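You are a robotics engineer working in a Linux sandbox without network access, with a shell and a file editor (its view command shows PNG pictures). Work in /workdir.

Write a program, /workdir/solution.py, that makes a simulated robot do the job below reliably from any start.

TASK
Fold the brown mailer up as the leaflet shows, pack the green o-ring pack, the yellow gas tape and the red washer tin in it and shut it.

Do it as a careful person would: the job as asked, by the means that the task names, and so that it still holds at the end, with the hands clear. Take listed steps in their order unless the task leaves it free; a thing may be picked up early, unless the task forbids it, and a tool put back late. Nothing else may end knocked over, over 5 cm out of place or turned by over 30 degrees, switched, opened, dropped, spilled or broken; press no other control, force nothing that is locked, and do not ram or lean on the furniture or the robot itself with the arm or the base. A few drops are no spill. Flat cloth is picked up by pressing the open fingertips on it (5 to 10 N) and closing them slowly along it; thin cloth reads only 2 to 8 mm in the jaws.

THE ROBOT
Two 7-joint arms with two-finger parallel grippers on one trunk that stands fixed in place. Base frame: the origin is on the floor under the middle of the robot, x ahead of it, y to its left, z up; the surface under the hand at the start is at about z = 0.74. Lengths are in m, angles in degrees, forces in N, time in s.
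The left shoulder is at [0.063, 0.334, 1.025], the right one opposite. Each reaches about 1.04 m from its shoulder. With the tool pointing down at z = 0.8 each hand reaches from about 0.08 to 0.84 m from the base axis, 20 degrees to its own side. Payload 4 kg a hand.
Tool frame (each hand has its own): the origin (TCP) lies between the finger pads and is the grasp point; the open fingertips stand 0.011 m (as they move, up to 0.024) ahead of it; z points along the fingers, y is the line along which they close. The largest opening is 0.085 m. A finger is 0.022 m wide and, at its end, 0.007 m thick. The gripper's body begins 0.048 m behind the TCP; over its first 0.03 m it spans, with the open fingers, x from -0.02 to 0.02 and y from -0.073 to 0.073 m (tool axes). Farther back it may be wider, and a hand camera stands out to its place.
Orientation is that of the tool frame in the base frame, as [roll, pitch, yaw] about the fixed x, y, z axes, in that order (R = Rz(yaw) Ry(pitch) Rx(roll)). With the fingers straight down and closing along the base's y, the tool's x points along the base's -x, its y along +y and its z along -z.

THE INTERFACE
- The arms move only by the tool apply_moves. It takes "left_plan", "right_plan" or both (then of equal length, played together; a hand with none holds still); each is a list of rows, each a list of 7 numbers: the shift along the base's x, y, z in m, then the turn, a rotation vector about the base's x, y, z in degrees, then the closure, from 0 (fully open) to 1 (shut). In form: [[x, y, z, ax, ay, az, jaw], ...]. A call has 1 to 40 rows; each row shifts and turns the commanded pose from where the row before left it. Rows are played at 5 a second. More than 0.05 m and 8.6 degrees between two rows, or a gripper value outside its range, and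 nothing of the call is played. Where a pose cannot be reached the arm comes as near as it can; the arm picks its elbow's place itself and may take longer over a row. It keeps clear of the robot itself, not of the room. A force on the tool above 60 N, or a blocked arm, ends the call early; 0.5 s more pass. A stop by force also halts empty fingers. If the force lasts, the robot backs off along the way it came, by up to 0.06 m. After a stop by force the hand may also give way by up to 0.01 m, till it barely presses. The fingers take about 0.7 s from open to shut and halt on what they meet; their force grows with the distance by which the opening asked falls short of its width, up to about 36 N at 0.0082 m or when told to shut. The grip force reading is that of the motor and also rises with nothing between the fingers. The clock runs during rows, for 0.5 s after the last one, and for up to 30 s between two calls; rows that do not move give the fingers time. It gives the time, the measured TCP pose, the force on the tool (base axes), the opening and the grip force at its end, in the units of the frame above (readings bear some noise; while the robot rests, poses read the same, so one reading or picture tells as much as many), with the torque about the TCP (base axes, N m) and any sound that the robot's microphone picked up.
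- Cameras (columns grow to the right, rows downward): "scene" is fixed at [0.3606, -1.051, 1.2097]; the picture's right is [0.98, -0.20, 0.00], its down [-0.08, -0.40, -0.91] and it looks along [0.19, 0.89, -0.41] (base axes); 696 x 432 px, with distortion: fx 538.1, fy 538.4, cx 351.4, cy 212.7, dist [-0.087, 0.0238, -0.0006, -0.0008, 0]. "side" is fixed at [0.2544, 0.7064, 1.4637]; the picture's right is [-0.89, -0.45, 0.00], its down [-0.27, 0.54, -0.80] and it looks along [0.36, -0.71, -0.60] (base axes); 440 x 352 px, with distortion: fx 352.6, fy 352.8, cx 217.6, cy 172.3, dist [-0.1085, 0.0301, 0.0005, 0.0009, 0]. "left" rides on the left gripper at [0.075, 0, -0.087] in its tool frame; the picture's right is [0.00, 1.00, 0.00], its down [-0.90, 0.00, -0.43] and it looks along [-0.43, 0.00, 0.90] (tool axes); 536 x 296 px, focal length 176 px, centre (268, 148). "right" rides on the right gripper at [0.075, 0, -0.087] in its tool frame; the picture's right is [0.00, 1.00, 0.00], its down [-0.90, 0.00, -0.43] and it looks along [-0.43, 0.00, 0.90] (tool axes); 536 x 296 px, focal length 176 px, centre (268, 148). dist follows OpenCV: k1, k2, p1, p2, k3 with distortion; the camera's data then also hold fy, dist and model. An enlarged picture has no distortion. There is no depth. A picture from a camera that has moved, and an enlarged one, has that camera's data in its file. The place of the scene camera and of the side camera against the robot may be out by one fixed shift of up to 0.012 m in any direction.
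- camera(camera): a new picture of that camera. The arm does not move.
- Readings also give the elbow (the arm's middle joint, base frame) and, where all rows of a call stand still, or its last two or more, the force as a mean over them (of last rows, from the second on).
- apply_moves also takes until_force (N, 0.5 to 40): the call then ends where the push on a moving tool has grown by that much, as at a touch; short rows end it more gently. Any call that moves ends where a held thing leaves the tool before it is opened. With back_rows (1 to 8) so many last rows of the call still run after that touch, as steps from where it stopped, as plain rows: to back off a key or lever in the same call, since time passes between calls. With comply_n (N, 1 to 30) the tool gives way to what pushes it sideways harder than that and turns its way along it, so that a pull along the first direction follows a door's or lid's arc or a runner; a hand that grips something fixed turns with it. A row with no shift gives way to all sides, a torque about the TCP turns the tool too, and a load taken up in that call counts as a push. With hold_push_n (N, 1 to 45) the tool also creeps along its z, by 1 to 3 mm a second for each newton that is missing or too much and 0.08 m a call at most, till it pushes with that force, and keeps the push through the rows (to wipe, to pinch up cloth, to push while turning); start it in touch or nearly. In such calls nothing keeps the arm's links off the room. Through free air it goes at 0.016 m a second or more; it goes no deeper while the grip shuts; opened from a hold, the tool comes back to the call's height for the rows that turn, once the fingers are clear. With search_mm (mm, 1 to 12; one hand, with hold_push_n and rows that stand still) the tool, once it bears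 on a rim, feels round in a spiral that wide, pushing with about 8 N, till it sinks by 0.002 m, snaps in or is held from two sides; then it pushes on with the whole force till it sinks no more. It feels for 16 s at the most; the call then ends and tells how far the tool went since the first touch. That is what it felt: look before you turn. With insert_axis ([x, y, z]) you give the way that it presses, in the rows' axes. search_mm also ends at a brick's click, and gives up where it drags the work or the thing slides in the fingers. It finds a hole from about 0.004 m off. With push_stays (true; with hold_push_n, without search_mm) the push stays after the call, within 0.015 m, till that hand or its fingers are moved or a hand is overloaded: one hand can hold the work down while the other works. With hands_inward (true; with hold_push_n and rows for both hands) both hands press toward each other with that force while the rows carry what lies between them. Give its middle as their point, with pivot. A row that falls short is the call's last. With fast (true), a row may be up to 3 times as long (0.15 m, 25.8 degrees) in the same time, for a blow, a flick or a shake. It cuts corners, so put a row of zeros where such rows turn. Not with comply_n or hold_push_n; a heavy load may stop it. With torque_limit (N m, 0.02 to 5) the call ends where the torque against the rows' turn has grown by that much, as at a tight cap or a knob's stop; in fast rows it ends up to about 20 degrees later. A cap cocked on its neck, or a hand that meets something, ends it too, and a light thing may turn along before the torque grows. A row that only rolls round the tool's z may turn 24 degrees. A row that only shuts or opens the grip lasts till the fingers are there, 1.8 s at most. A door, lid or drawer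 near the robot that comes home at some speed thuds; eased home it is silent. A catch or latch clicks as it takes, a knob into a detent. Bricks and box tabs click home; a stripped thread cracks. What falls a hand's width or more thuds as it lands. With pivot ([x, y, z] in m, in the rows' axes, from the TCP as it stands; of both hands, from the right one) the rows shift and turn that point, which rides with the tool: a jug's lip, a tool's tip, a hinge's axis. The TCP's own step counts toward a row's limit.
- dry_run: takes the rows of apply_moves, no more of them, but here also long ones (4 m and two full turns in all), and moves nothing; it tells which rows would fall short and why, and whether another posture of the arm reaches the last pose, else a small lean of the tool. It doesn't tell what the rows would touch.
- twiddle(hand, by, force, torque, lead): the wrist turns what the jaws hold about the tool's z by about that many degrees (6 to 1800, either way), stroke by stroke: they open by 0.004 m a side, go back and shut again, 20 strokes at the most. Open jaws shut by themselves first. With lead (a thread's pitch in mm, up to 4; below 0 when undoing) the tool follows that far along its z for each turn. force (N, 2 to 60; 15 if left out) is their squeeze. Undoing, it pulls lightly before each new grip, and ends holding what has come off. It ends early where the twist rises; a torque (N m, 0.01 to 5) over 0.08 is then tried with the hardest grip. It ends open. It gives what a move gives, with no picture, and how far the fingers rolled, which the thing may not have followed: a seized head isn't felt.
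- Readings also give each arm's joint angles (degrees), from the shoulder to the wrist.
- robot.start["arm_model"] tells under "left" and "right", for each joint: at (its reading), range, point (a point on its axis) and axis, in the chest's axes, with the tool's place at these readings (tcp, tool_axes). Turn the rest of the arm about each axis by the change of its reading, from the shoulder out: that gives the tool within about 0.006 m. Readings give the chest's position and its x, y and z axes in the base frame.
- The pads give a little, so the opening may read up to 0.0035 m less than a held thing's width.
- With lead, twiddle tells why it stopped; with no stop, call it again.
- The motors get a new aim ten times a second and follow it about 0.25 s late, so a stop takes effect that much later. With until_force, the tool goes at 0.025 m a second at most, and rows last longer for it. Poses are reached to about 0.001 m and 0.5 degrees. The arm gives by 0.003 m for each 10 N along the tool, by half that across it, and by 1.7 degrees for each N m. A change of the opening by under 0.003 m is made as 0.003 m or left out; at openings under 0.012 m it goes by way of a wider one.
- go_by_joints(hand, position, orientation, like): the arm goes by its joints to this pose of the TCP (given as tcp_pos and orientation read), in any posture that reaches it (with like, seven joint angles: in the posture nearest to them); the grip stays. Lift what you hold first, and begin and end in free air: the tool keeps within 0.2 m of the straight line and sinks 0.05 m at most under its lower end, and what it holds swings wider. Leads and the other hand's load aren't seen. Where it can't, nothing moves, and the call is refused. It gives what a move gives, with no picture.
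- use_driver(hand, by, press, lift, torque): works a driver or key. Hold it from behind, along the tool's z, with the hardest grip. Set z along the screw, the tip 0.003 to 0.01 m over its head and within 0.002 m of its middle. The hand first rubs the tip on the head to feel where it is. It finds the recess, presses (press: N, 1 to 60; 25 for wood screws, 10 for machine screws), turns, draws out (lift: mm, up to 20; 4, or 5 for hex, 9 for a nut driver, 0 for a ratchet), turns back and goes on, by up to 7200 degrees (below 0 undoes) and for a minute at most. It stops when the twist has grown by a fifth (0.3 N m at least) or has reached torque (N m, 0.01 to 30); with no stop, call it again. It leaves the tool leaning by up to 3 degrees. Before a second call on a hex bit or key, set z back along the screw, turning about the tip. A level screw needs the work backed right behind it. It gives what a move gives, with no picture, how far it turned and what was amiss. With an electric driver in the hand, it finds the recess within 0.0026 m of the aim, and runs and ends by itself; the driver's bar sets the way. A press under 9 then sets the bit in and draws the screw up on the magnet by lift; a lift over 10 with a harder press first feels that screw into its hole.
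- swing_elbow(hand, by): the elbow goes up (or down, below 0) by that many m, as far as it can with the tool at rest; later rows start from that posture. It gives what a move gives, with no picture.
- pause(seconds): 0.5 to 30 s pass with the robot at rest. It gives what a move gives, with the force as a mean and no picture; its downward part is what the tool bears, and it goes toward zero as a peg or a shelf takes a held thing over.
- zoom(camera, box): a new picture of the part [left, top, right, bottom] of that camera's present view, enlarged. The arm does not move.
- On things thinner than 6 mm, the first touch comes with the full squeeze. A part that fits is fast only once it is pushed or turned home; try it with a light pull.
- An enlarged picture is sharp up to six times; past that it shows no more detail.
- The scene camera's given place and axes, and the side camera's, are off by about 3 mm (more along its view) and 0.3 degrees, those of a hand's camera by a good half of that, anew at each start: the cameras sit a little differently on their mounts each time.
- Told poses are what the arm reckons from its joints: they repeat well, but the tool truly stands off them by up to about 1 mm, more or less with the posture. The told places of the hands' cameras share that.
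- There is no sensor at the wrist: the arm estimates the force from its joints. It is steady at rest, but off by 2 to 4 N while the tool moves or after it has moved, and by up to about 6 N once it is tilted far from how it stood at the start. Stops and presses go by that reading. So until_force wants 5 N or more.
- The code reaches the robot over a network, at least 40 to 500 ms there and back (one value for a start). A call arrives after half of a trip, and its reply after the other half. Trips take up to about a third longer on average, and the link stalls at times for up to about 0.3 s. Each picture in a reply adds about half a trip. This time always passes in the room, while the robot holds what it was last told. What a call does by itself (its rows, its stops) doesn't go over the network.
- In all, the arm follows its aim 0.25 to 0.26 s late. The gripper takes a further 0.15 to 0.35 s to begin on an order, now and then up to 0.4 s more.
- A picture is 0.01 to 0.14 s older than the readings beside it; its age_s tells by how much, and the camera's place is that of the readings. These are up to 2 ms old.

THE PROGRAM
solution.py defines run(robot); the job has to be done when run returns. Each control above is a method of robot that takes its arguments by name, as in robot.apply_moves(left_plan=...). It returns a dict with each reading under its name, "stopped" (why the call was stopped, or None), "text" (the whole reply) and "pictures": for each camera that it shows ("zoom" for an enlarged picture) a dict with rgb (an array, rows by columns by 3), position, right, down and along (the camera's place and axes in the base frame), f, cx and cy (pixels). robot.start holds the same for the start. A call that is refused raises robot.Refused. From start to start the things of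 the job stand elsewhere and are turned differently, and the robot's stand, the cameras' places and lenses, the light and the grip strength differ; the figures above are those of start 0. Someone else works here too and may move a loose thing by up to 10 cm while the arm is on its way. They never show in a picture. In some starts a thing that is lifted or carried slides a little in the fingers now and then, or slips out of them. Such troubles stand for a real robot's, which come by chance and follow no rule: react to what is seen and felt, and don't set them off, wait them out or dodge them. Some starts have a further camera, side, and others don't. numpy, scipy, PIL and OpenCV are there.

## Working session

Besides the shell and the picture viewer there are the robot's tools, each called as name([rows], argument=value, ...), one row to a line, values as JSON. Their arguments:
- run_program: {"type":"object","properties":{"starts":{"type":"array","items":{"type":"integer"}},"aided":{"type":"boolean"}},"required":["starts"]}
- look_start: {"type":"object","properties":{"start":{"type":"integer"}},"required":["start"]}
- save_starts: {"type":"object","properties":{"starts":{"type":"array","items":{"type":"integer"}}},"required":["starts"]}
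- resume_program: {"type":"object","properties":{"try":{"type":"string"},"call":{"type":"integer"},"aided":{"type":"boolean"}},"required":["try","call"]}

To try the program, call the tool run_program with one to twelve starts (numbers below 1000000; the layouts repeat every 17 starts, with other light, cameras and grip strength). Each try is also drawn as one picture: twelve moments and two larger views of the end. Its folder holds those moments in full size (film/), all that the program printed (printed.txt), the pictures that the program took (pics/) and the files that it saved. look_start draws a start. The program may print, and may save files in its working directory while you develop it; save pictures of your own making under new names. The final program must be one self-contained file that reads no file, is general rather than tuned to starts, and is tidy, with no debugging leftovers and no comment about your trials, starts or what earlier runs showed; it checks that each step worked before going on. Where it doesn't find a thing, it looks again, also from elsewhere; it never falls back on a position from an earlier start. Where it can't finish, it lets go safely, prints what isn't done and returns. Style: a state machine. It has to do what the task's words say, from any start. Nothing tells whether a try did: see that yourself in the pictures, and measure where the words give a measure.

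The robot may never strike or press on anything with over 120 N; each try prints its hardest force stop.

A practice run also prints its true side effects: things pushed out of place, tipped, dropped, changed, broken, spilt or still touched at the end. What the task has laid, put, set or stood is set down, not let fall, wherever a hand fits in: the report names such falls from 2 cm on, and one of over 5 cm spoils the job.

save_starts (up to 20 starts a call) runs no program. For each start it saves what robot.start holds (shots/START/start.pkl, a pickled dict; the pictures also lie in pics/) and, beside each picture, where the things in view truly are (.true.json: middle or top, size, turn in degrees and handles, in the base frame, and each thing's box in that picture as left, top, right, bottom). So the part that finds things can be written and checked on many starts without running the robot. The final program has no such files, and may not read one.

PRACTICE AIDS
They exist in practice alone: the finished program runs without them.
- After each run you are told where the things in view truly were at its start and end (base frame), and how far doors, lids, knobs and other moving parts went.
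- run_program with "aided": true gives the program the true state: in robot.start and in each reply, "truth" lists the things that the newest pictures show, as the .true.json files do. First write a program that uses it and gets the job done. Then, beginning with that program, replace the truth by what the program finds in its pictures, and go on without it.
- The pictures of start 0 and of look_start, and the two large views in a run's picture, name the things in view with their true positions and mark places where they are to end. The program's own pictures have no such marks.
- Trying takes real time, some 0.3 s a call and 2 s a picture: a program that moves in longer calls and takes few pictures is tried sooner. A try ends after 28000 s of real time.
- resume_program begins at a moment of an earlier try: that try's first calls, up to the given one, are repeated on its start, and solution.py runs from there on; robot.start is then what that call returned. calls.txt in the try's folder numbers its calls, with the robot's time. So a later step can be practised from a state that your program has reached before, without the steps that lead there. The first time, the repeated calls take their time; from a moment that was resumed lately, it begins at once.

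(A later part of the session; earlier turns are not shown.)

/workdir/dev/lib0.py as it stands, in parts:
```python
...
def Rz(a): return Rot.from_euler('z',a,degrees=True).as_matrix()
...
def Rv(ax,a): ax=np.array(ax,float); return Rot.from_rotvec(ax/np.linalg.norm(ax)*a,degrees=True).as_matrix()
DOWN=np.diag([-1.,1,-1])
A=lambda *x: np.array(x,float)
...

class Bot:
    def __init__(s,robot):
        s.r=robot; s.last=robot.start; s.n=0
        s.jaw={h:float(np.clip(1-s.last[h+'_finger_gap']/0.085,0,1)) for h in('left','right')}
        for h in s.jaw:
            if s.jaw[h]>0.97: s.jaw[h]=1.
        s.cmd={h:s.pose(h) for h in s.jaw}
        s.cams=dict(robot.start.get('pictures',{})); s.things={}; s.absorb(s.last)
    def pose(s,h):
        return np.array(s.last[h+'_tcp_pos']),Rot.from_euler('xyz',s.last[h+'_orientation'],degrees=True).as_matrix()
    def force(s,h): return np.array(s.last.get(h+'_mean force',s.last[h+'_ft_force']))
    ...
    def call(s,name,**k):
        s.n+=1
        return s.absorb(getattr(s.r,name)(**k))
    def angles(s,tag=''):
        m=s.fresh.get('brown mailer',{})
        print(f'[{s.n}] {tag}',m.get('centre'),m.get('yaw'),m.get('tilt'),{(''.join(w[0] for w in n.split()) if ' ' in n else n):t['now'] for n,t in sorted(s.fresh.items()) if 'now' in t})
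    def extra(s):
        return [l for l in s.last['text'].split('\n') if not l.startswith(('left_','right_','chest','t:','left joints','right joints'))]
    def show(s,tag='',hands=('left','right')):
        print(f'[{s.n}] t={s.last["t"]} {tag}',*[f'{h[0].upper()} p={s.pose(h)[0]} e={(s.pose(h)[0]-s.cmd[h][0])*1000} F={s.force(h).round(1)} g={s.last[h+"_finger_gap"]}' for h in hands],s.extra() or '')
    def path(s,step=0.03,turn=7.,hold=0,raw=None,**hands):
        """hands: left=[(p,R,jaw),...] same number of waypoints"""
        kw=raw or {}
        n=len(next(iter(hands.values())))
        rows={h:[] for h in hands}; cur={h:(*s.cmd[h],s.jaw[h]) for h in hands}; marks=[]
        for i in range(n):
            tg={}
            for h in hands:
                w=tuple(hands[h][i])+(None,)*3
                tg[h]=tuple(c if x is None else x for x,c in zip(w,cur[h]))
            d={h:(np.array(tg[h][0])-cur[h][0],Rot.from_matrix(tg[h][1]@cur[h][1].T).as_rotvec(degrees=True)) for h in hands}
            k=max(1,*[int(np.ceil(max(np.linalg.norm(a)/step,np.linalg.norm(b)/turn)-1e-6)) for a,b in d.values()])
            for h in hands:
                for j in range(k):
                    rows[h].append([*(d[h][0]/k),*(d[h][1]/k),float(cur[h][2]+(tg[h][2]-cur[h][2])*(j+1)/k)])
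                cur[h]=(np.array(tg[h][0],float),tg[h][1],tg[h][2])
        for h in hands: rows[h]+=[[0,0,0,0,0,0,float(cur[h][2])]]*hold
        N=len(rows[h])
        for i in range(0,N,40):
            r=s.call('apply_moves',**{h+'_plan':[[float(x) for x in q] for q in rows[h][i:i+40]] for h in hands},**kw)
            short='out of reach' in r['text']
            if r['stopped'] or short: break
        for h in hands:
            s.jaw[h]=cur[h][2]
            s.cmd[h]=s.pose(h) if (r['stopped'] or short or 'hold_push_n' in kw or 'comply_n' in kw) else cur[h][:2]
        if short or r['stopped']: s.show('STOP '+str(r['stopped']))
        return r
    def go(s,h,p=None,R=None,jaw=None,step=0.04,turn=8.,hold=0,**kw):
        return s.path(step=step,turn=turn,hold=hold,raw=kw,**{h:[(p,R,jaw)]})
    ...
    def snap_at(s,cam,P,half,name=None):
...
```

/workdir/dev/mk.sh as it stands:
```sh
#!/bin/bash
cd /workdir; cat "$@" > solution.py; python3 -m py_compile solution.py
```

View /tmp/o.png

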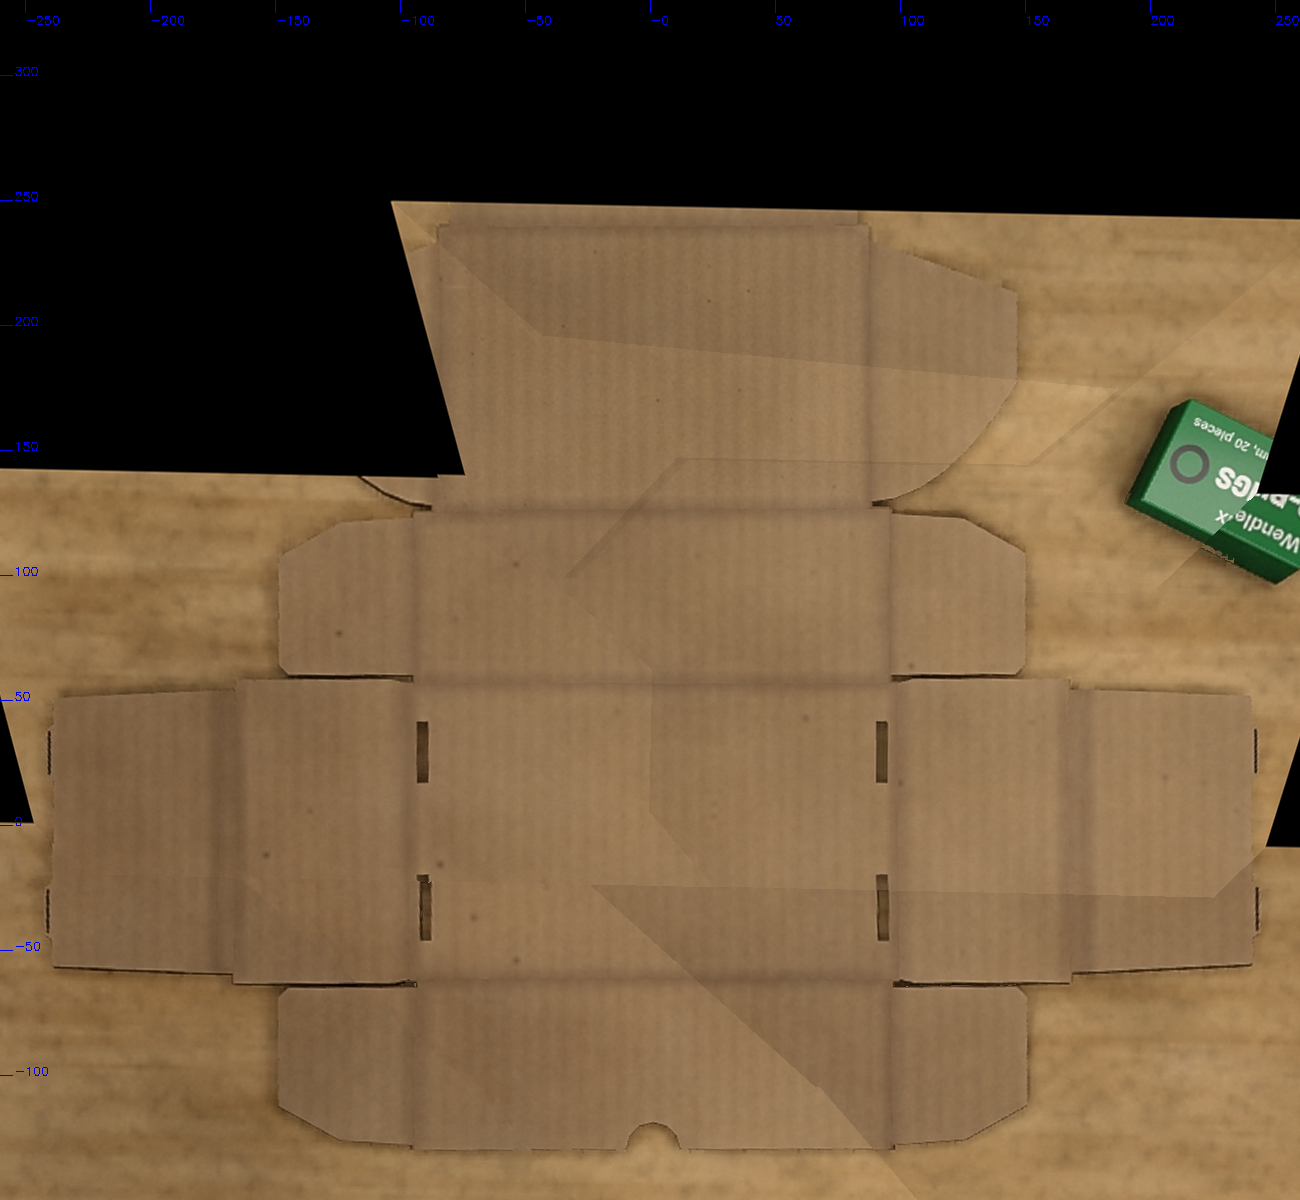

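View /tmp/m0.png

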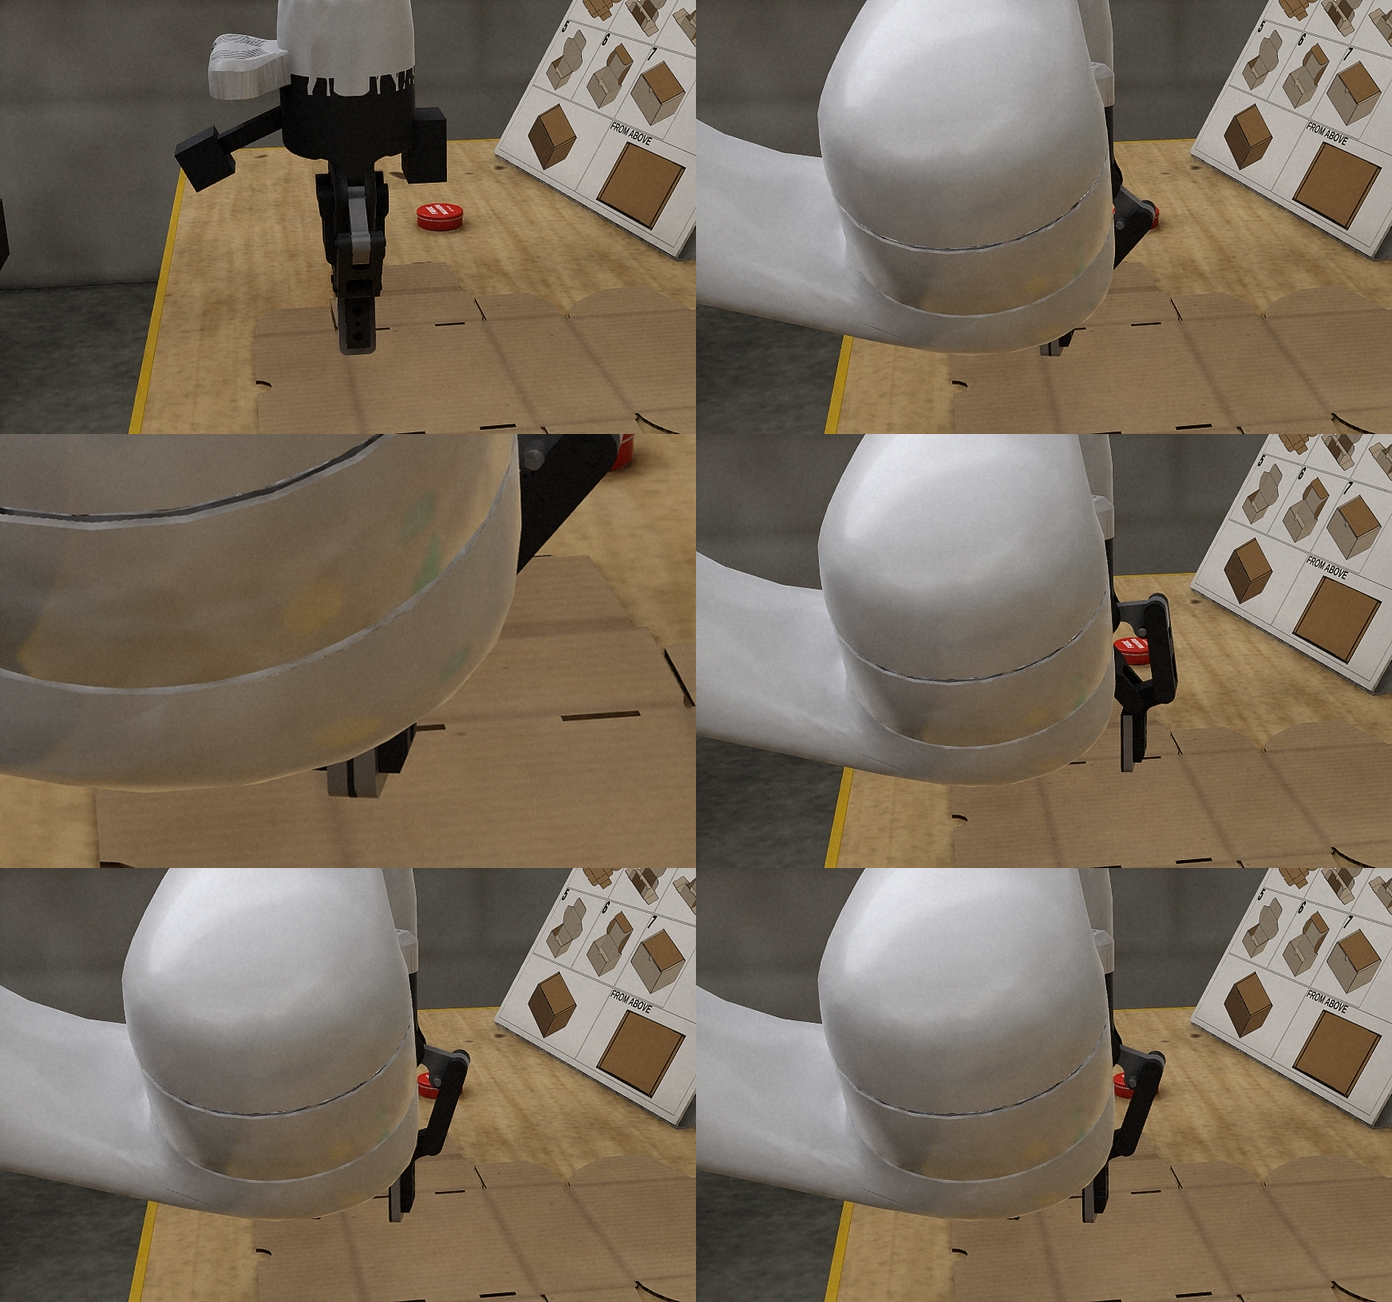

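```bash
cd /workdir; cat > dev/kin.py <<'E'

class Arm:
    def __init__(s,model,chest):
        s.q0=np.array(model['at']); s.rng=np.array(model['range']); s.pt=np.array(model['point'])+chest
        ax=np.array(model['axis']); s.ax=ax/np.linalg.norm(ax,axis=1)[:,None]
        s.tcp=np.array(model['tcp'])+chest; u,_,vt=np.linalg.svd(np.array(model['tool_axes']).T); s.R0=u@vt
        s.K=np.array([[[0,-a[2],a[1]],[a[2],0,-a[0]],[-a[1],a[0],0]] for a in s.ax]); s.K2=s.K@s.K
        s.side=np.sign(s.pt[0,1])
    def fk(s,q):
        d=np.radians(np.array(q)-s.q0); R=np.eye(3); t=np.zeros(3); P=np.zeros((7,3)); W=np.zeros((7,3))
        for i in range(7):
            P[i]=R@s.pt[i]+t; W[i]=R@s.ax[i]
            Ri=np.eye(3)+np.sin(d[i])*s.K[i]+(1-np.cos(d[i]))*s.K2[i]
            t=t+R@(s.pt[i]-Ri@s.pt[i]); R=R@Ri
        return R@s.tcp+t,R@s.R0,P,W
    def ik(s,p,R,q,n=60,up=1.):
        q=np.array(q,float); lo,hi=s.rng[:,0]+2,s.rng[:,1]-2
        for k in range(n):
            t,Rt,P,W=s.fk(q)
            e=np.r_[p-t,0.3*Rot.from_matrix(R@Rt.T).as_rotvec()]
            J=np.r_[np.cross(W,t-P).T,0.3*W.T]
            Jp=J.T@np.linalg.inv(J@J.T+1e-4*np.eye(6))
            g=np.r_[np.cross(W[:3],P[3]-P[:3])[:,2],np.zeros(4)]*up
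            g+=(np.exp(-(q-lo)/8)-np.exp(-(hi-q)/8))*0.6
            dq=np.degrees(Jp@e+(g-Jp@(J@g))*(0.5 if k<n-8 else 0))
            q=np.clip(q+dq*min(1,15/max(np.abs(dq).max(),1e-9)),lo,hi)
        return q,np.linalg.norm(e),P
    def best(s,p,R):
        w=p-0.31*R[:,2]-s.pt[1]; out=[]
        for q7 in(-100,0,100):
          for q6 in (70,-40):
            q,e,P=s.ik(p,R,[-np.degrees(np.arctan2(w[1],w[0]))*-s.ax[0,2],30,0,90,0,q6,q7])
            m=np.minimum(q-s.rng[:,0],s.rng[:,1]-q).min()
            out.append((e*1000-P[3,2]*2-min(m,30)*0.02+(q6<0)*0.1,q,e,P[3],m))
        return min(out,key=lambda o:o[0])[1:]

def tool(z,x):
    z=np.array(z,float); z/=np.linalg.norm(z); x=np.array(x,float); x-=z*(x@z); x/=np.linalg.norm(x)
    return np.c_[x,np.cross(z,x),z]
def lean(az,tilt,cam):
    """wrist leans by tilt toward azimuth az; camera on azimuth cam (before leaning)"""
    return Rv(Rz(az)@A(0,1,0),tilt)@Rz(cam+180)@DOWN
E
cat > /tmp/a.py <<'E'
exec(open('dev/lib0.py').read()); exec(open('dev/kin.py').read())
s=pickle.load(open('shots/1/start.pkl','rb'))
arms={h:Arm(s['arm_model'][h],np.array(s['chest position'])) for h in('left','right')}
s2=pickle.load(open('shots/2/start.pkl','rb'))
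for h in arms:
    print(h,arms[h].fk(s2[h+'_joint angles'])[0],s2[h+'_tcp_pos'],arms[h].ax[0])
    print(arms[h].fk(np.zeros(7))[:3])
for cam in range(-180,180,45):
    print(cam,[ (lambda r:(r[0].round(0),round(r[1],4),r[2].round(2)))(arms[h].best(A(.52,0,.76),lean(0,0,cam))) for h in arms])
for az in (180,-135,-90,-45,0):
  for tl in (20,45,70):
    r=arms['right'].best(A(.52,0,.78),lean(az,tl,az)); r2=arms['right'].best(A(.52,0,.78),lean(az,tl,az+180)); print(az,tl,r[0].round(0),round(r[1],4),r[2].round(2),r2[0].round(0),round(r2[1],4))
E
python3 /tmp/a.py
```

```text
left [0.5278 0.1296 1.021 ] [0.5277, 0.1294, 1.0211] [ 0.  0. -1.]
(array([0.0602, 0.3284, 2.0695]), array([[-1.    , -0.    ,  0.0002],
       [ 0.    , -1.    ,  0.0001],
       [ 0.0002,  0.0001,  1.    ]]), array([[0.0601, 0.3297, 0.8964],
       [0.0601, 0.3351, 1.0248],
       [0.0601, 0.3415, 1.2352],
       [0.0602, 0.3351, 1.4456],
       [0.0602, 0.3287, 1.654 ],
       [0.0602, 0.3286, 1.76  ],
       [0.0602, 0.3284, 1.9275]]))
right [ 0.503  -0.2061  1.0433] [0.5028, -0.2058, 1.0433] [0. 0. 1.]
(array([ 0.0599, -0.3289,  2.0694]), array([[-1.    , -0.0001, -0.0001],
       [ 0.0001, -1.    , -0.    ],
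       [-0.0001, -0.    ,  1.    ]]), array([[ 0.0601, -0.3303,  0.8964],
       [ 0.0601, -0.3357,  1.0248],
       [ 0.0601, -0.342 ,  1.2352],
       [ 0.06  , -0.3357,  1.4456],
       [ 0.06  , -0.3293,  1.654 ],
       [ 0.06  , -0.3291,  1.7599],
       [ 0.0599, -0.3289,  1.9273]]))
-180 [(array([ 33.,  53.,  -4.,  80.,   4.,  48., 142.]), np.float64(0.0), array([0.34, 0.15, 1.28])), (array([ 34.,  53.,  -4.,  80.,   4.,  48., 142.]), np.float64(0.0), array([ 0.34, -0.15,  1.28]))]
-135 [(array([ 36.,  52.,   2.,  80.,  -2.,  48., 101.]), np.float64(0.0), array([0.33, 0.14, 1.28])), (array([  47.,   54.,   21.,   80.,  -22.,   50., -154.]), np.float64(0.0), array([ 0.3 , -0.09,  1.27]))]
-90 [(array([38., 52.,  5., 80., -5., 48., 58.]), np.float64(0.0), array([0.33, 0.13, 1.28])), (array([  37.,   52.,    3.,   80.,   -4.,   48., -123.]), np.float64(0.0), array([ 0.33, -0.13,  1.28]))]
-45 [(array([36., 52.,  1., 80., -1., 48., 10.]), np.float64(0.0), array([0.33, 0.14, 1.28])), (array([ 36.,  52.,   0.,  80.,  -0.,  48., -80.]), np.float64(0.0), array([ 0.33, -0.14,  1.28]))]
0 [(array([ 38.,  52.,   4.,  80.,  -4.,  48., -32.]), np.float64(0.0), array([0.33, 0.13, 1.28])), (array([ 38.,  52.,   4.,  80.,  -4.,  48., -33.]), np.float64(0.0), array([ 0.33, -0.13,  1.28]))]
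45 [(array([ 36.,  52.,   0.,  80.,  -0.,  48., -80.]), np.float64(0.0), array([0.33, 0.14, 1.28])), (array([36., 52.,  1., 80., -1., 48., 10.]), np.float64(0.0), array([ 0.33, -0.14,  1.28]))]
90 [(array([  37.,   52.,    3.,   80.,   -4.,   48., -123.]), np.float64(0.0), array([0.33, 0.13, 1.28])), (array([38., 52.,  5., 80., -5., 48., 58.]), np.float64(0.0), array([ 0.33, -0.13,  1.28]))]
135 [(array([  47.,   54.,   21.,   81.,  -22.,   50., -154.]), np.float64(0.0), array([0.3 , 0.09, 1.27])), (array([ 36.,  52.,   2.,  80.,  -2.,  48., 101.]), np.float64(0.0), array([ 0.33, -0.14,  1.28]))]
180 20 [ 45.  45.   4.  99.  27.  24. 113.] 0.0 [ 0.27 -0.12  1.32] [ 44.  45.   2.  99.  31.  25. -70.] 0.0
180 45 [ 56.  49.   3. 114. 109.  35.  21.] 0.0 [ 0.24 -0.07  1.3 ] [ 55.  49.   2. 114. -71. -36.  22.] 0.0
180 70 [ 65.  65.   3. 117. 117.  68.  -3.] 0.0 [0.23 0.01 1.2 ] [ 61.  65.  -2. 117. -62. -72.  -1.] 0.0
-135 20 [  38.   43.    7.  103.  -32.   16. -139.] 0.0 [ 0.29 -0.16  1.33] [ 38.  43.   7. 103. -32.  16.  41.] 0.0
-135 45 [  38.   48.   12.  125. -154.   41.  -16.] 0.0 [ 0.31 -0.14  1.31] [ 26.  48.  -5. 125.  14. -36.   3.] 0.0
-135 70 [  22.   68.   -4.  132. -162.   88.   11.] 0.0 [ 0.42 -0.19  1.18] [ 24.  68.  -2. 132.  18. -88.   9.] 0.0
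-90 20 [ 29.  47.   6.  93. -38.  38. -86.] 0.0 [ 0.33 -0.18  1.31] [ 25.  47.  -1.  93. -31.  35.  89.] 0.0
-90 45 [ 13.  53.  -0. 101. -77.  45. -37.] 0.0 [ 0.39 -0.26  1.28] [  9.  53.  -6. 101. -73.  41. 141.] 0.0
-90 70 [  4.  67.  -1. 100. -89.  69. -15.] 0.0 [ 0.45 -0.31  1.19] [  5.  67.   0.  99.  90. -70. -15.] 0.0
-45 20 [ 27.  55.   3.  73. -25.  61. -56.] 0.0 [ 0.37 -0.18  1.27] [ 25.  55.  -1.  73. -21.  60. 121.] 0.0
-45 45 [ 16.  67.   1.  60. -39.  82. -45.] 0.0 [ 0.43 -0.23  1.19] [ 15.  67.  -3.  60. -37.  81. 134.] 0.0
-45 70 [  7.  85. -12.  40. -42. 100. -48.] 0.0 [ 0.48 -0.28  1.06] [  6.  86. -16.  40. -39.  99. 131.] 0.0
0 20 [ 31.  63.   2.  54. -12.  81. -26.] 0.0 [ 0.38 -0.14  1.21] [ 26.  64. -10.  54.  -1.  80. 148.] 0.0
0 45 [ 27.  99.  -8.   4. -16. 115. -37.] 0.1195 [ 0.43 -0.15  0.96] [ 29.  99. -23.   4.   0. 115. 147.] 0.116
0 70 [  18.  115.   18.    4.  123. -115. -173.] 0.3208 [ 0.42 -0.22  0.85] [  30.  101.  -25.    4.   20.  115. -171.] 0.2783
```

```bash
cd /workdir; cat > dev/lib1.py <<'E'

TIP=0.024
def setup(robot):
    b=Bot(robot)
    try: st=robot.start; model=st['arm_model']; pickle.dump(model,open('model.pkl','wb'))
    except KeyError: model=MODEL
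    b.arms={h:Arm(model[h],A(0,0,1.0248)) for h in('left','right')}
    return b
def jump(b,h,p,R):
    q,e,elb,m=b.arms[h].best(p,R)
    r=b.call('go_by_joints',hand=h,position=[float(x) for x in p],orientation=[float(x) for x in Rot.from_matrix(R).as_euler('xyz',degrees=True)],like=[float(x) for x in q])
    b.cmd[h]=b.pose(h)
    if np.abs(q-b.last[h+'_joint angles']).max()>15 or b.extra(): print('jump',h,q.round(0),b.last[h+'_joint angles'],b.extra())
def at(P,R,y=0,x=0,tip=TIP): return np.array(P)-R@A(x,y,tip)
class Frame:
    def __init__(s,c,yaw): s.c=A(c[0],c[1],0.74); s.yaw=yaw; s.R=Rz(yaw)
    def __call__(s,u,v,w): return s.c+s.R@A(u,v,w)/1000
    def inv(s,P): return s.R.T@(P-s.c)*1000
def true_frame(b):
    m=b.things['brown mailer']; a=b.things['left front ear']['pivot']; c=b.things['right front ear']['pivot']
    return Frame(m['centre'],m['yaw'])
E
python3 - <<'E'
import pickle
s=pickle.load(open('/workdir/shots/1/start.pkl','rb'))
open('/workdir/dev/lib1.py','a').write('MODEL='+repr(s['arm_model'])+'\n')
E
cat > dev/e2.py <<'E'
def run(robot):
    b=setup(robot); F=Frame((0.564,-0.061),-88.8)
    RL=lean(70,25,90); RR=lean(-90,0,180)
    b.path(left=[(None,None,1.)],right=[(None,None,1.)])
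    jump(b,'left',at(F(-60,20,100),RL),RL); b.show()
    jump(b,'right',at(F(50,-150,100),RR),RR); b.show()
    b.go('left',at(F(-60,20,15),RL)); b.show()
    b.go('left',at(F(-60,20,-10),RL),until_force=15); b.call('pause',seconds=.5); b.show(); print(F.inv(b.pose('left')[0]+RL@A(0,0,TIP)))
    b.go('right',at(F(50,-150,10),RR)); b.show()
    b.go('right',at(F(50,-150,-10),RR),until_force=5,step=0.002); b.call('pause',seconds=.5); b.show()
    T=F.inv(b.pose('right')[0]+RR@A(0,0,TIP)); print(T)
    for dz in(0.5,1,1.5,2,2.5):
        b.go('right',at(F(50,-150,T[2]+dz),RR),hold=3); b.show(hands=['right'])
    b.snap_at('scene',F(0,-60,40),0.16,'s0'); b.angles()
    print(b.last.get('pictures'))
E
dev/mk.sh dev/lib0.py dev/kin.py dev/lib1.py dev/e2.py
cat > dev/v.py <<'E'
import sys,glob,os
from PIL import Image,ImageDraw
d=sorted(glob.glob('/workdir/runs/*'))[-1] if sys.argv[1]=='-' else glob.glob('/workdir/runs/'+sys.argv[1]+'*')[0]
sc=float(sys.argv[2]); fs=[f for p in sys.argv[3:] for f in sorted(glob.glob(f'{d}/{p}.png'),key=lambda f:(len(f),f))]
w,h=int(696*sc),int(434*sc); nc=min(len(fs),max(1,int(1400/w))); W=Image.new('RGB',(w*nc,h*((len(fs)+nc-1)//nc)))
for j,f in enumerate(fs):
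    im=Image.open(f).convert('RGB'); im.thumbnail((w,h),Image.LANCZOS)
    im=im.point(lambda x:255*(x/255)**0.75)
    ImageDraw.Draw(im).text((3,3),os.path.basename(f),fill='yellow'); W.paste(im,((j%nc)*w,(j//nc)*h))
W.save('/tmp/v.png')
E
cat > dev/p.sh <<'E'
#!/bin/bash
d=$(ls -d /workdir/runs/* | tail -1); cat $d/printed.txt | cut -c1-${1:-260}
E
chmod +x dev/p.sh
```

```text
(no output)
```

run_program(starts=[1], aided=true)

```text
start 1: the program ran to its end; ended at 34 s after 15 calls; force stops 0; side effects: mailer is still touched; picture: runs/005_start1/film.png
truly, at the start (base frame, m): brown mailer middle [0.564, -0.061, 0.741], turned -89.0 degrees; green o-ring pack middle [0.703, -0.289, 0.748], turned 65.0 degrees; brown mailer inside top [0.568, -0.061, 0.743], turned -89.0 degrees; yellow gas tape middle [0.573, -0.407, 0.748], turned -91.0 degrees; red washer tin middle [0.624, 0.303, 0.748], turned 99.0 degrees; brown mailer left front ear middle [0.469, 0.058, 0.741], turned to -0.0 degrees (shut 90.0, open 0.0); brown mailer left outer wall middle [0.561, 0.072, 0.741], turned to -0.0 degrees (shut 90.0, open 0.0); brown mailer left wall top middle [0.56, 0.11, 0.741], turned to 0.0 degrees (shut 90.0, open 0.0); brown mailer left inner wall middle [0.559, 0.147, 0.741], turned to 0.0 degrees (shut 90.0, open 0.0); brown mailer front wall middle [0.47, -0.063, 0.741], turned to 0.0 degrees (shut 90.0, open 0.0); brown mailer right inner wall middle [0.568, -0.269, 0.741], turned to 0.0 degrees (shut 90.0, open 0.0); brown mailer right front ear middle [0.474, -0.184, 0.741], turned to -0.0 degrees (shut 90.0, open 0.0); brown mailer right wall top middle [0.568, -0.232, 0.741], turned to 0.0 degrees (shut 90.0, open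 0.0); brown mailer right outer wall middle [0.567, -0.194, 0.741], turned to -0.0 degrees (shut 90.0, open 0.0); brown mailer left back ear middle [0.653, 0.062, 0.741], turned to 0.0 degrees (shut 90.0, open 0.0); brown mailer back wall middle [0.657, -0.059, 0.741], turned to -0.0 degrees (shut 90.0, open 0.0)
truly, at the end (base frame, m): brown mailer middle [0.563, -0.061, 0.741], turned -89.0 degrees; green o-ring pack middle [0.703, -0.289, 0.748], turned 65.0 degrees; brown mailer inside top [0.567, -0.061, 0.743], turned -89.0 degrees; yellow gas tape middle [0.573, -0.407, 0.748], turned -91.0 degrees; red washer tin middle [0.624, 0.303, 0.748], turned 99.0 degrees; brown mailer left outer wall middle [0.56, 0.072, 0.742], turned to 0.0 degrees (shut 90.0, open 0.0); brown mailer front wall middle [0.47, -0.063, 0.742], turned to 0.0 degrees (shut 90.0, open 0.0); brown mailer left back ear middle [0.653, 0.062, 0.742], turned to 0.0 degrees (shut 90.0, open 0.0); brown mailer right front ear middle [0.474, -0.185, 0.742], turned to 0.0 degrees (shut 90.0, open 0.0); brown mailer back wall middle [0.657, -0.059, 0.741], turned to -0.0 degrees (shut 90.0, open 0.0); brown mailer left wall top middle [0.559, 0.11, 0.742], turned to -0.0 degrees (shut 90.0, open 0.0); brown mailer left front ear middle [0.468, 0.058, 0.742], turned to 0.0 degrees (shut 90.0, open 0.0); brown mailer left inner wall middle [0.558, 0.147, 0.742], turned to -0.0 degrees (shut 90.0, open 0.0); brown mailer left lid wing middle [0.746, 0.056, 0.742], turned to 0.0 degrees (shut 90.0, open 0.0); brown mailer right outer wall middle [0.567, -0.194, 0.742], turned to 0.0 degrees (shut 90.0, open 0.0); brown mailer lid middle [0.749, -0.057, 0.741], turned to 0.0 degrees (shut 90.0, open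 0.0)
truly, parts that move: brown mailer left front ear turns from 90 (shut) to 0 (open) degrees: -0 at the start, -0 to -0 on the way, 0 at the end; brown mailer left outer wall turns from 90 (shut) to 0 (open) degrees: -0 at the start, -0 to -0 on the way, 0 at the end; brown mailer left wall top turns from 90 (shut) to 0 (open) degrees: 0 at the start, 0 to 0 on the way, -0 at the end; brown mailer left inner wall turns from 90 (shut) to 0 (open) degrees: 0 at the start, 0 to 0 on the way, -0 at the end; brown mailer front wall turns from 90 (shut) to 0 (open) degrees: 0 at the start, 0 to 0 on the way, 0 at the end; brown mailer right inner wall turns from 90 (shut) to 0 (open) degrees: 0 at the start, 0 to 0 on the way, 0 at the end; brown mailer right front ear turns from 90 (shut) to 0 (open) degrees: -0 at the start, -0 to -0 on the way, 0 at the end; brown mailer right wall top turns from 90 (shut) to 0 (open) degrees: 0 at the start, 0 to 0 on the way, 0 at the end
-0.9 -0.7  0.5] g=0.0 
[3] t=18.5  L p=[0.5865 0.0088 0.862 ] e=[-0.1  0.   0.1] F=[0.4 0.4 0.1] g=0.0 R p=[ 0.4155 -0.114   0.8641] e=[0. 0. 0.] F=[-0.6 -1.4  0.6] g=0.0 
[4] t=19.8  L p=[0.586  0.0088 0.777 ] e=[-0.2081 -0.1368  0.2486] F=[ 1.8  1.1 -0.2] g=0.0 R p=[ 0.4155 -0.1142  0.8642] e=[ 0.  -0.2  0.1] F=[-0.3 -1.4  0.7] g=0.0 
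[5] t=21.4 STOP stopped in row 1 (left hand): the force on the tool changed by as much as was asked; the commanded pose now lies on the row's line, as far along as the tool got L p=[0.5867 0.009  0.7691] e=[0. 0. 0.] F=[1.1 0.9 1.7] g=0.0 R p=[ 0.4155 -0.1141  0.8641] e=[ 0.  -0.1  0. ] F=[-1.2 -1.   0.2] g=0.0 ["stopped in row 1 (left hand): the force on the tool changed by as much as was asked; the commanded pose now lies on the row's line, as far along as the tool got"]
[6] t=22.6  L p=[0.5862 0.009  0.7691] e=[-0.5  0.   0. ] F=[2.1 0.  1.8] g=0.0 R p=[ 0.4155 -0.1142  0.8641] e=[ 0.  -0.2  0. ] F=[-1.  -1.   0.1] g=0.0 
[-60.0633  19.9932   7.3486]
[7] t=23.8  L p=[0.5858 0.0092 0.7692] e=[-0.9  0.2  0.1] F=[ 2.2 -0.2  2.6] g=0.0 R p=[ 0.4151 -0.1135  0.7738] e=[ 0.02    0.6304 -0.2   ] F=[-1.3 -0.6 -0.1] g=0.0 
[8] t=25.8 STOP stopped in row 7 (right hand): the force on the tool changed by as much as was asked; the commanded pose now lies on the row's line, as far along as the tool got L p=[0.5857 0.0093 0.7693] e=[-1.   0.3  0.2] F=[ 2.1 -0.5  1.1] g=0.0 R p=[ 0.4149 -0.1139  0.7638] e=[0. 0. 0.] F=[-2.4 -1.2  1.7] g=0.0 ["stopped in row 7 (right hand): the force on the tool changed by as much as was asked; the commanded pose now lies on the row's line, as far along as the tool got"]
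[9] t=26.9  L p=[0.5857 0.0093 0.7694] e=[-1.   0.3  0.3] F=[ 1.7 -0.3  0.9] g=0.0 R p=[ 0.4149 -0.114   0.7638] e=[ 0.  -0.1  0. ] F=[-2.4 -1.3  1.5] g=0.0 
[  49.8659 -150.1772   -0.2   ]
[10] t=28.3  R p=[ 0.4149 -0.114   0.7638] e=[-0.18    0.1304 -0.5   ] F=[-2.4 -1.3  1.5] g=0.0 
[11] t=29.7  R p=[ 0.4147 -0.1141  0.7649] e=[-0.38    0.0304  0.1   ] F=[-1.5 -1.4  1.2] g=0.0 
[12] t=31.1  R p=[ 0.4147 -0.1141  0.7649] e=[-0.38    0.0304 -0.4   ] F=[-1.5 -1.4  1.1] g=0.0 
[13] t=32.5  R p=[ 0.4149 -0.114   0.7656] e=[-0.18    0.1304 -0.2   ] F=[-0.6 -1.   0.2] g=0.0 
[14] t=34.0  R p=[ 0.4149 -0.114   0.7656] e=[-0.18    0.1304 -0.7   ] F=[-0.6 -1.   0.2] g=0.0 
[15]  [0.563, -0.061, 0.741] -89.0 0 {'bw': -0.0, 'fw': 0.0, 'lbe': 0.0, 'lfe': 0.0, 'liw': -0.0, 'llw': 0.0, 'low': 0.0, 'lwt': -0.0, 'lid': 0.0, 'rfe': 0.0, 'row': 0.0}
{}
```

```bash
cd /workdir; dev/p.sh; python3 dev/v.py - 1 s0
```

```text
[2] t=14.3  L p=[0.5866 0.0088 0.8619] e=[0. 0. 0.] F=[-0.1  0.7  0.5] g=0.0 R p=[ 0.4439 -0.3131  1.0799] e=[-0.2 -0.1  0. ] F=[-0.9 -0.7  0.5] g=0.0 
[3] t=18.5  L p=[0.5865 0.0088 0.862 ] e=[-0.1  0.   0.1] F=[0.4 0.4 0.1] g=0.0 R p=[ 0.4155 -0.114   0.8641] e=[0. 0. 0.] F=[-0.6 -1.4  0.6] g=0.0 
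[4] t=19.8  L p=[0.586  0.0088 0.777 ] e=[-0.2081 -0.1368  0.2486] F=[ 1.8  1.1 -0.2] g=0.0 R p=[ 0.4155 -0.1142  0.8642] e=[ 0.  -0.2  0.1] F=[-0.3 -1.4  0.7] g=0.0 
[5] t=21.4 STOP stopped in row 1 (left hand): the force on the tool changed by as much as was asked; the commanded pose now lies on the row's line, as far along as the tool got L p=[0.5867 0.009  0.7691] e=[0. 0. 0.] F=[1.1 0.9 1.7] g=0.0 R p=[ 0.4155 -0.1141 
[6] t=22.6  L p=[0.5862 0.009  0.7691] e=[-0.5  0.   0. ] F=[2.1 0.  1.8] g=0.0 R p=[ 0.4155 -0.1142  0.8641] e=[ 0.  -0.2  0. ] F=[-1.  -1.   0.1] g=0.0 
[-60.0633  19.9932   7.3486]
[7] t=23.8  L p=[0.5858 0.0092 0.7692] e=[-0.9  0.2  0.1] F=[ 2.2 -0.2  2.6] g=0.0 R p=[ 0.4151 -0.1135  0.7738] e=[ 0.02    0.6304 -0.2   ] F=[-1.3 -0.6 -0.1] g=0.0 
[8] t=25.8 STOP stopped in row 7 (right hand): the force on the tool changed by as much as was asked; the commanded pose now lies on the row's line, as far along as the tool got L p=[0.5857 0.0093 0.7693] e=[-1.   0.3  0.2] F=[ 2.1 -0.5  1.1] g=0.0 R p=[ 0.414
[9] t=26.9  L p=[0.5857 0.0093 0.7694] e=[-1.   0.3  0.3] F=[ 1.7 -0.3  0.9] g=0.0 R p=[ 0.4149 -0.114   0.7638] e=[ 0.  -0.1  0. ] F=[-2.4 -1.3  1.5] g=0.0 
[  49.8659 -150.1772   -0.2   ]
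[10] t=28.3  R p=[ 0.4149 -0.114   0.7638] e=[-0.18    0.1304 -0.5   ] F=[-2.4 -1.3  1.5] g=0.0 
[11] t=29.7  R p=[ 0.4147 -0.1141  0.7649] e=[-0.38    0.0304  0.1   ] F=[-1.5 -1.4  1.2] g=0.0 
[12] t=31.1  R p=[ 0.4147 -0.1141  0.7649] e=[-0.38    0.0304 -0.4   ] F=[-1.5 -1.4  1.1] g=0.0 
[13] t=32.5  R p=[ 0.4149 -0.114   0.7656] e=[-0.18    0.1304 -0.2   ] F=[-0.6 -1.   0.2] g=0.0 
[14] t=34.0  R p=[ 0.4149 -0.114   0.7656] e=[-0.18    0.1304 -0.7   ] F=[-0.6 -1.   0.2] g=0.0 
[15]  [0.563, -0.061, 0.741] -89.0 0 {'bw': -0.0, 'fw': 0.0, 'lbe': 0.0, 'lfe': 0.0, 'liw': -0.0, 'llw': 0.0, 'low': 0.0, 'lwt': -0.0, 'lid': 0.0, 'rfe': 0.0, 'row': 0.0}
{}
```

View /tmp/v.png

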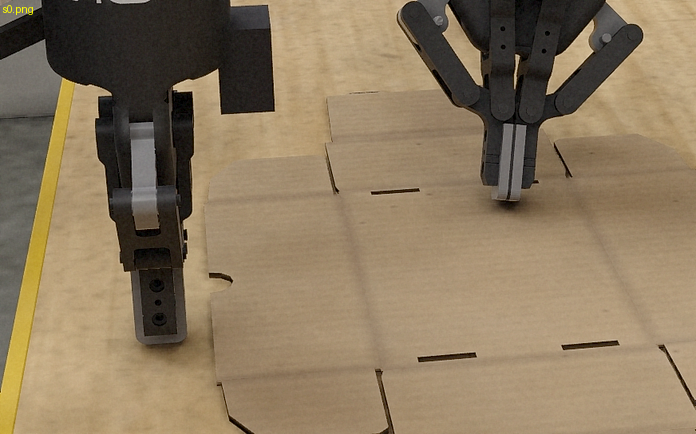

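```bash
cd /workdir; python3 - <<'E'
s=open('dev/lib0.py').read()
s=s.replace("class Bot:","""_log=open('log.txt','w')
def print(*a):
    _log.write(' '.join(str(x) for x in a)+'\\n'); _log.flush()
class Bot:""")
s=s.replace("""*[f'{h[0].upper()} p={s.pose(h)[0]} e={(s.pose(h)[0]-s.cmd[h][0])*1000} F={s.force(h).round(1)} g={s.last[h+"_finger_gap"]}' for h in hands],s.extra() or '')""",
"""*[f'{h[0].upper()} tip={s.tip(h).round(1)} e={((s.pose(h)[0]-s.cmd[h][0])*1000).round(1)} F={(s.F.R.T@s.force(h)).round(1)} g={s.last[h+"_finger_gap"]}' for h in hands],[x[:130] for x in s.extra() if 'by as much as was asked' not in x] or '')
    def tip(s,h):
        p,R=s.pose(h); return s.F.inv(p+R[:,2]*0.024)""")
s=s.replace("if short or r['stopped']: s.show('STOP '+str(r['stopped']))","if short or (r['stopped'] and 'by as much as was asked' not in r['stopped']): s.show('STOP',list(hands))")
s=s.replace("{(''.join(w[0] for w in n.split()) if ' ' in n else n):t['now'] for n,t in sorted(s.fresh.items()) if 'now' in t})","' '.join((''.join(w[0] for w in n.split()) if ' ' in n else n)+'=%.0f'%t['now'] for n,t in sorted(s.fresh.items()) if 'now' in t))")
open('dev/lib0.py','w').write(s)
E
sed -i 's#printed.txt#log.txt#' dev/p.sh
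cat > dev/e2.py <<'E'
def run(robot):
    b=setup(robot); F=b.F=Frame((0.563,-0.061),-88.8)
    RL=lean(70,25,90); RR=lean(-90,0,180)
    b.go('left',at(F(-60,20,3),RL),hold=2); b.show()
    b.go('right',at(F(50,-140,0.5),RR),hold=2); b.show()
    b.go('right',at(F(50,-130,0.5),RR),step=0.001,until_force=5); b.show(); b.angles()
    v0=b.tip('right')[1]; L=-59-(v0+11)-0.5; print('L',L)
    def P(a,L=L,dz=1.5): return at(F(50,-59-L*np.cos(np.radians(a))-11,2+L*np.sin(np.radians(a))-dz),RR)
    b.go('right',P(0),hold=2); b.show(hands=['right'])
    for a in (4,8,15,25,35,45):
        b.go('right',P(a),step=0.003,hold=2); b.show(a,hands=['right']); b.angles()
        if a in(8,45): b.snap_at('scene',F(0,-60,40),0.16,f's{a}')
E
dev/mk.sh dev/lib0.py dev/kin.py dev/lib1.py dev/e2.py
```

```text
(no output)
```

resume_program(try="005_start1", call=15, aided=true)

```text
start 1: the program ran to its end; ended at 51 s after 13 calls; force stops 0; side effects: mailer is still touched; picture: runs/006_start1/film.png
truly, at the start (base frame, m): brown mailer middle [0.564, -0.061, 0.741], turned -89.0 degrees; green o-ring pack middle [0.703, -0.289, 0.748], turned 65.0 degrees; brown mailer inside top [0.568, -0.061, 0.743], turned -89.0 degrees; yellow gas tape middle [0.573, -0.407, 0.748], turned -91.0 degrees; red washer tin middle [0.624, 0.303, 0.748], turned 99.0 degrees; brown mailer left front ear middle [0.469, 0.058, 0.741], turned to -0.0 degrees (shut 90.0, open 0.0); brown mailer left outer wall middle [0.561, 0.072, 0.741], turned to -0.0 degrees (shut 90.0, open 0.0); brown mailer left wall top middle [0.56, 0.11, 0.741], turned to 0.0 degrees (shut 90.0, open 0.0); brown mailer left inner wall middle [0.559, 0.147, 0.741], turned to 0.0 degrees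 (shut 90.0, open 0.0); brown mailer front wall middle [0.47, -0.063, 0.741], turned to 0.0 degrees (shut 90.0, open 0.0); brown mailer right inner wall middle [0.568, -0.269, 0.741], turned to 0.0 degrees (shut 90.0, open 0.0); brown mailer right front ear middle [0.474, -0.184, 0.741], turned to -0.0 degrees (shut 90.0, open 0.0); brown mailer right wall top middle [0.568, -0.232, 0.741], turned to 0.0 degrees (shut 90.0, open 0.0); brown mailer right outer wall middle [0.567, -0.194, 0.741], turned to -0.0 degrees (shut 90.0, open 0.0); brown mailer left back ear middle [0.653, 0.062, 0.741], turned to 0.0 degrees (shut 90.0, open 0.0); brown mailer back wall middle [0.657, -0.059, 0.741], turned to -0.0 degrees (shut 90.0, open 0.0)
truly, at the end (base frame, m): brown mailer middle [0.567, -0.061, 0.741], turned -87.0 degrees; green o-ring pack middle [0.703, -0.289, 0.748], turned 65.0 degrees; brown mailer inside top [0.571, -0.061, 0.743], turned -87.0 degrees; yellow gas tape middle [0.573, -0.407, 0.748], turned -91.0 degrees; red washer tin middle [0.624, 0.303, 0.748], turned 99.0 degrees; brown mailer left outer wall middle [0.561, 0.072, 0.742], turned to 0.0 degrees (shut 90.0, open 0.0); brown mailer front wall middle [0.474, -0.065, 0.741], turned to -0.0 degrees (shut 90.0, open 0.0); brown mailer left back ear middle [0.654, 0.064, 0.742], turned to 0.0 degrees (shut 90.0, open 0.0); brown mailer back wall middle [0.661, -0.057, 0.741], turned to -0.0 degrees (shut 90.0, open 0.0); brown mailer right front ear middle [0.481, -0.187, 0.742], turned to 0.0 degrees (shut 90.0, open 0.0); brown mailer left wall top middle [0.56, 0.109, 0.742], turned to -0.0 degrees (shut 90.0, open 0.0); brown mailer left front ear middle [0.47, 0.056, 0.742], turned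 to 0.0 degrees (shut 90.0, open 0.0); brown mailer left inner wall middle [0.558, 0.147, 0.742], turned to -0.0 degrees (shut 90.0, open 0.0); brown mailer right outer wall middle [0.573, -0.194, 0.741], turned to -0.0 degrees (shut 90.0, open 0.0); brown mailer left lid wing middle [0.748, 0.06, 0.742], turned to 0.0 degrees (shut 90.0, open 0.0); brown mailer lid middle [0.753, -0.053, 0.741], turned to 0.0 degrees (shut 90.0, open 0.0)
truly, parts that move: brown mailer left front ear turns from 90 (shut) to 0 (open) degrees: -0 at the start, -0 to -0 on the way, 0 at the end; brown mailer left outer wall turns from 90 (shut) to 0 (open) degrees: -0 at the start, -0 to -0 on the way, 0 at the end; brown mailer left wall top turns from 90 (shut) to 0 (open) degrees: 0 at the start, 0 to 0 on the way, -0 at the end; brown mailer left inner wall turns from 90 (shut) to 0 (open) degrees: 0 at the start, 0 to 0 on the way, -0 at the end; brown mailer front wall turns from 90 (shut) to 0 (open) degrees: 0 at the start, 0 to 0 on the way, -0 at the end; brown mailer right inner wall turns from 90 (shut) to 0 (open) degrees: 0 at the start, 0 to 0 on the way, 0 at the end; brown mailer right front ear turns from 90 (shut) to 0 (open) degrees: -0 at the start, -0 to -0 on the way, 0 at the end; brown mailer right wall top turns from 90 (shut) to 0 (open) degrees: 0 at the start, 0 to 0 on the way, 0 at the end
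```

```bash
cd /workdir; dev/p.sh; python3 dev/v.py - 0.8 's*'
```

```text
[1] t=35.4  L tip=[-60.3  21.1   7.1] e=[1.1 0.3 4.1] F=[-0.8  0.4  6.7] g=0.0 R tip=[  50.  -149.2    2. ] e=[-0.1 -0.1  0.1] F=[ 1.  -0.6  0.2] g=0.0 
[2] t=36.7  L tip=[-60.3  21.1   7.1] e=[1.1 0.3 4.1] F=[-0.8  0.4  7. ] g=0.0 R tip=[  49.9 -139.8    1. ] e=[0.2 0.  0.5] F=[ 0.8 -0.6  0. ] g=0.0 
[3] t=39.0  L tip=[-60.4  22.6   7.5] e=[2.5 0.5 4.5] F=[0.3 1.8 0.8] g=0.0 R tip=[  51.1 -134.     0.4] e=[0. 0. 0.] F=[ 2.  -1.4  0.9] g=0.0 
[3]  [0.567, -0.061, 0.741] -87.0 0 bw=-0 fw=0 lbe=0 lfe=0 liw=-0 llw=0 low=0 lwt=-0 lid=0 rfe=0 row=0
L 63.50013522960063
[4] t=40.3  R tip=[  49.  -133.8    0.4] e=[-0.3  0.9 -0.1] F=[ 0.8 -1.9  0. ] g=0.0 
[5] t=41.7 4 R tip=[  49.1 -133.7    5.3] e=[-0.3  0.8  0.4] F=[ 0.7 -1.6 -0.3] g=0.0 
[5]  [0.567, -0.061, 0.741] -87.0 0 bw=-0 fw=0 lbe=0 lfe=0 liw=-0 llw=0 low=0 lwt=-0 lid=0 rfe=0 row=0
[6] t=43.1 8 R tip=[  49.1 -132.9    9.7] e=[0.  0.8 0.4] F=[ 0.4 -1.8 -0.6] g=0.0 
[6]  [0.567, -0.061, 0.741] -87.0 0 bw=-0 fw=0 lbe=0 lfe=0 liw=-0 llw=0 low=0 lwt=-0 lid=0 rfe=0 row=0
[9] t=45.2 15 R tip=[  48.8 -132.1   17. ] e=[-0.7  1.1  0.1] F=[ 0.4 -1.4  0.2] g=0.0 
[9]  [0.567, -0.061, 0.741] -87.0 0 bw=-0 fw=0 lbe=0 lfe=0 liw=-0 llw=0 low=0 lwt=-0 lid=0 rfe=0 row=-0
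[10] t=47.0 25 R tip=[  49.2 -128.4   27.4] e=[-0.8  0.7  0.1] F=[-0.  -1.4 -0.3] g=0.0 
[10]  [0.567, -0.061, 0.741] -87.0 0 bw=-0 fw=-0 lbe=0 lfe=0 liw=-0 llw=0 low=0 lwt=-0 lid=0 rfe=0 row=-0
[11] t=48.8 35 R tip=[  49.3 -122.6   37.2] e=[-0.6  0.6  0.3] F=[ 0.5 -2.1 -0.6] g=0.0 
[11]  [0.567, -0.061, 0.741] -87.0 0 bw=-0 fw=-0 lbe=0 lfe=0 liw=-0 llw=0 low=0 lwt=-0 lid=0 rfe=0 row=-0
[12] t=50.6 45 R tip=[  49.6 -115.2   45.5] e=[-0.3  0.3  0.1] F=[ 0.4 -2.1  0.7] g=0.0 
[12]  [0.567, -0.061, 0.741] -87.0 0 bw=-0 fw=-0 lbe=0 lfe=0 liw=-0 llw=0 low=0 lwt=-0 lid=0 rfe=0 row=-0
```

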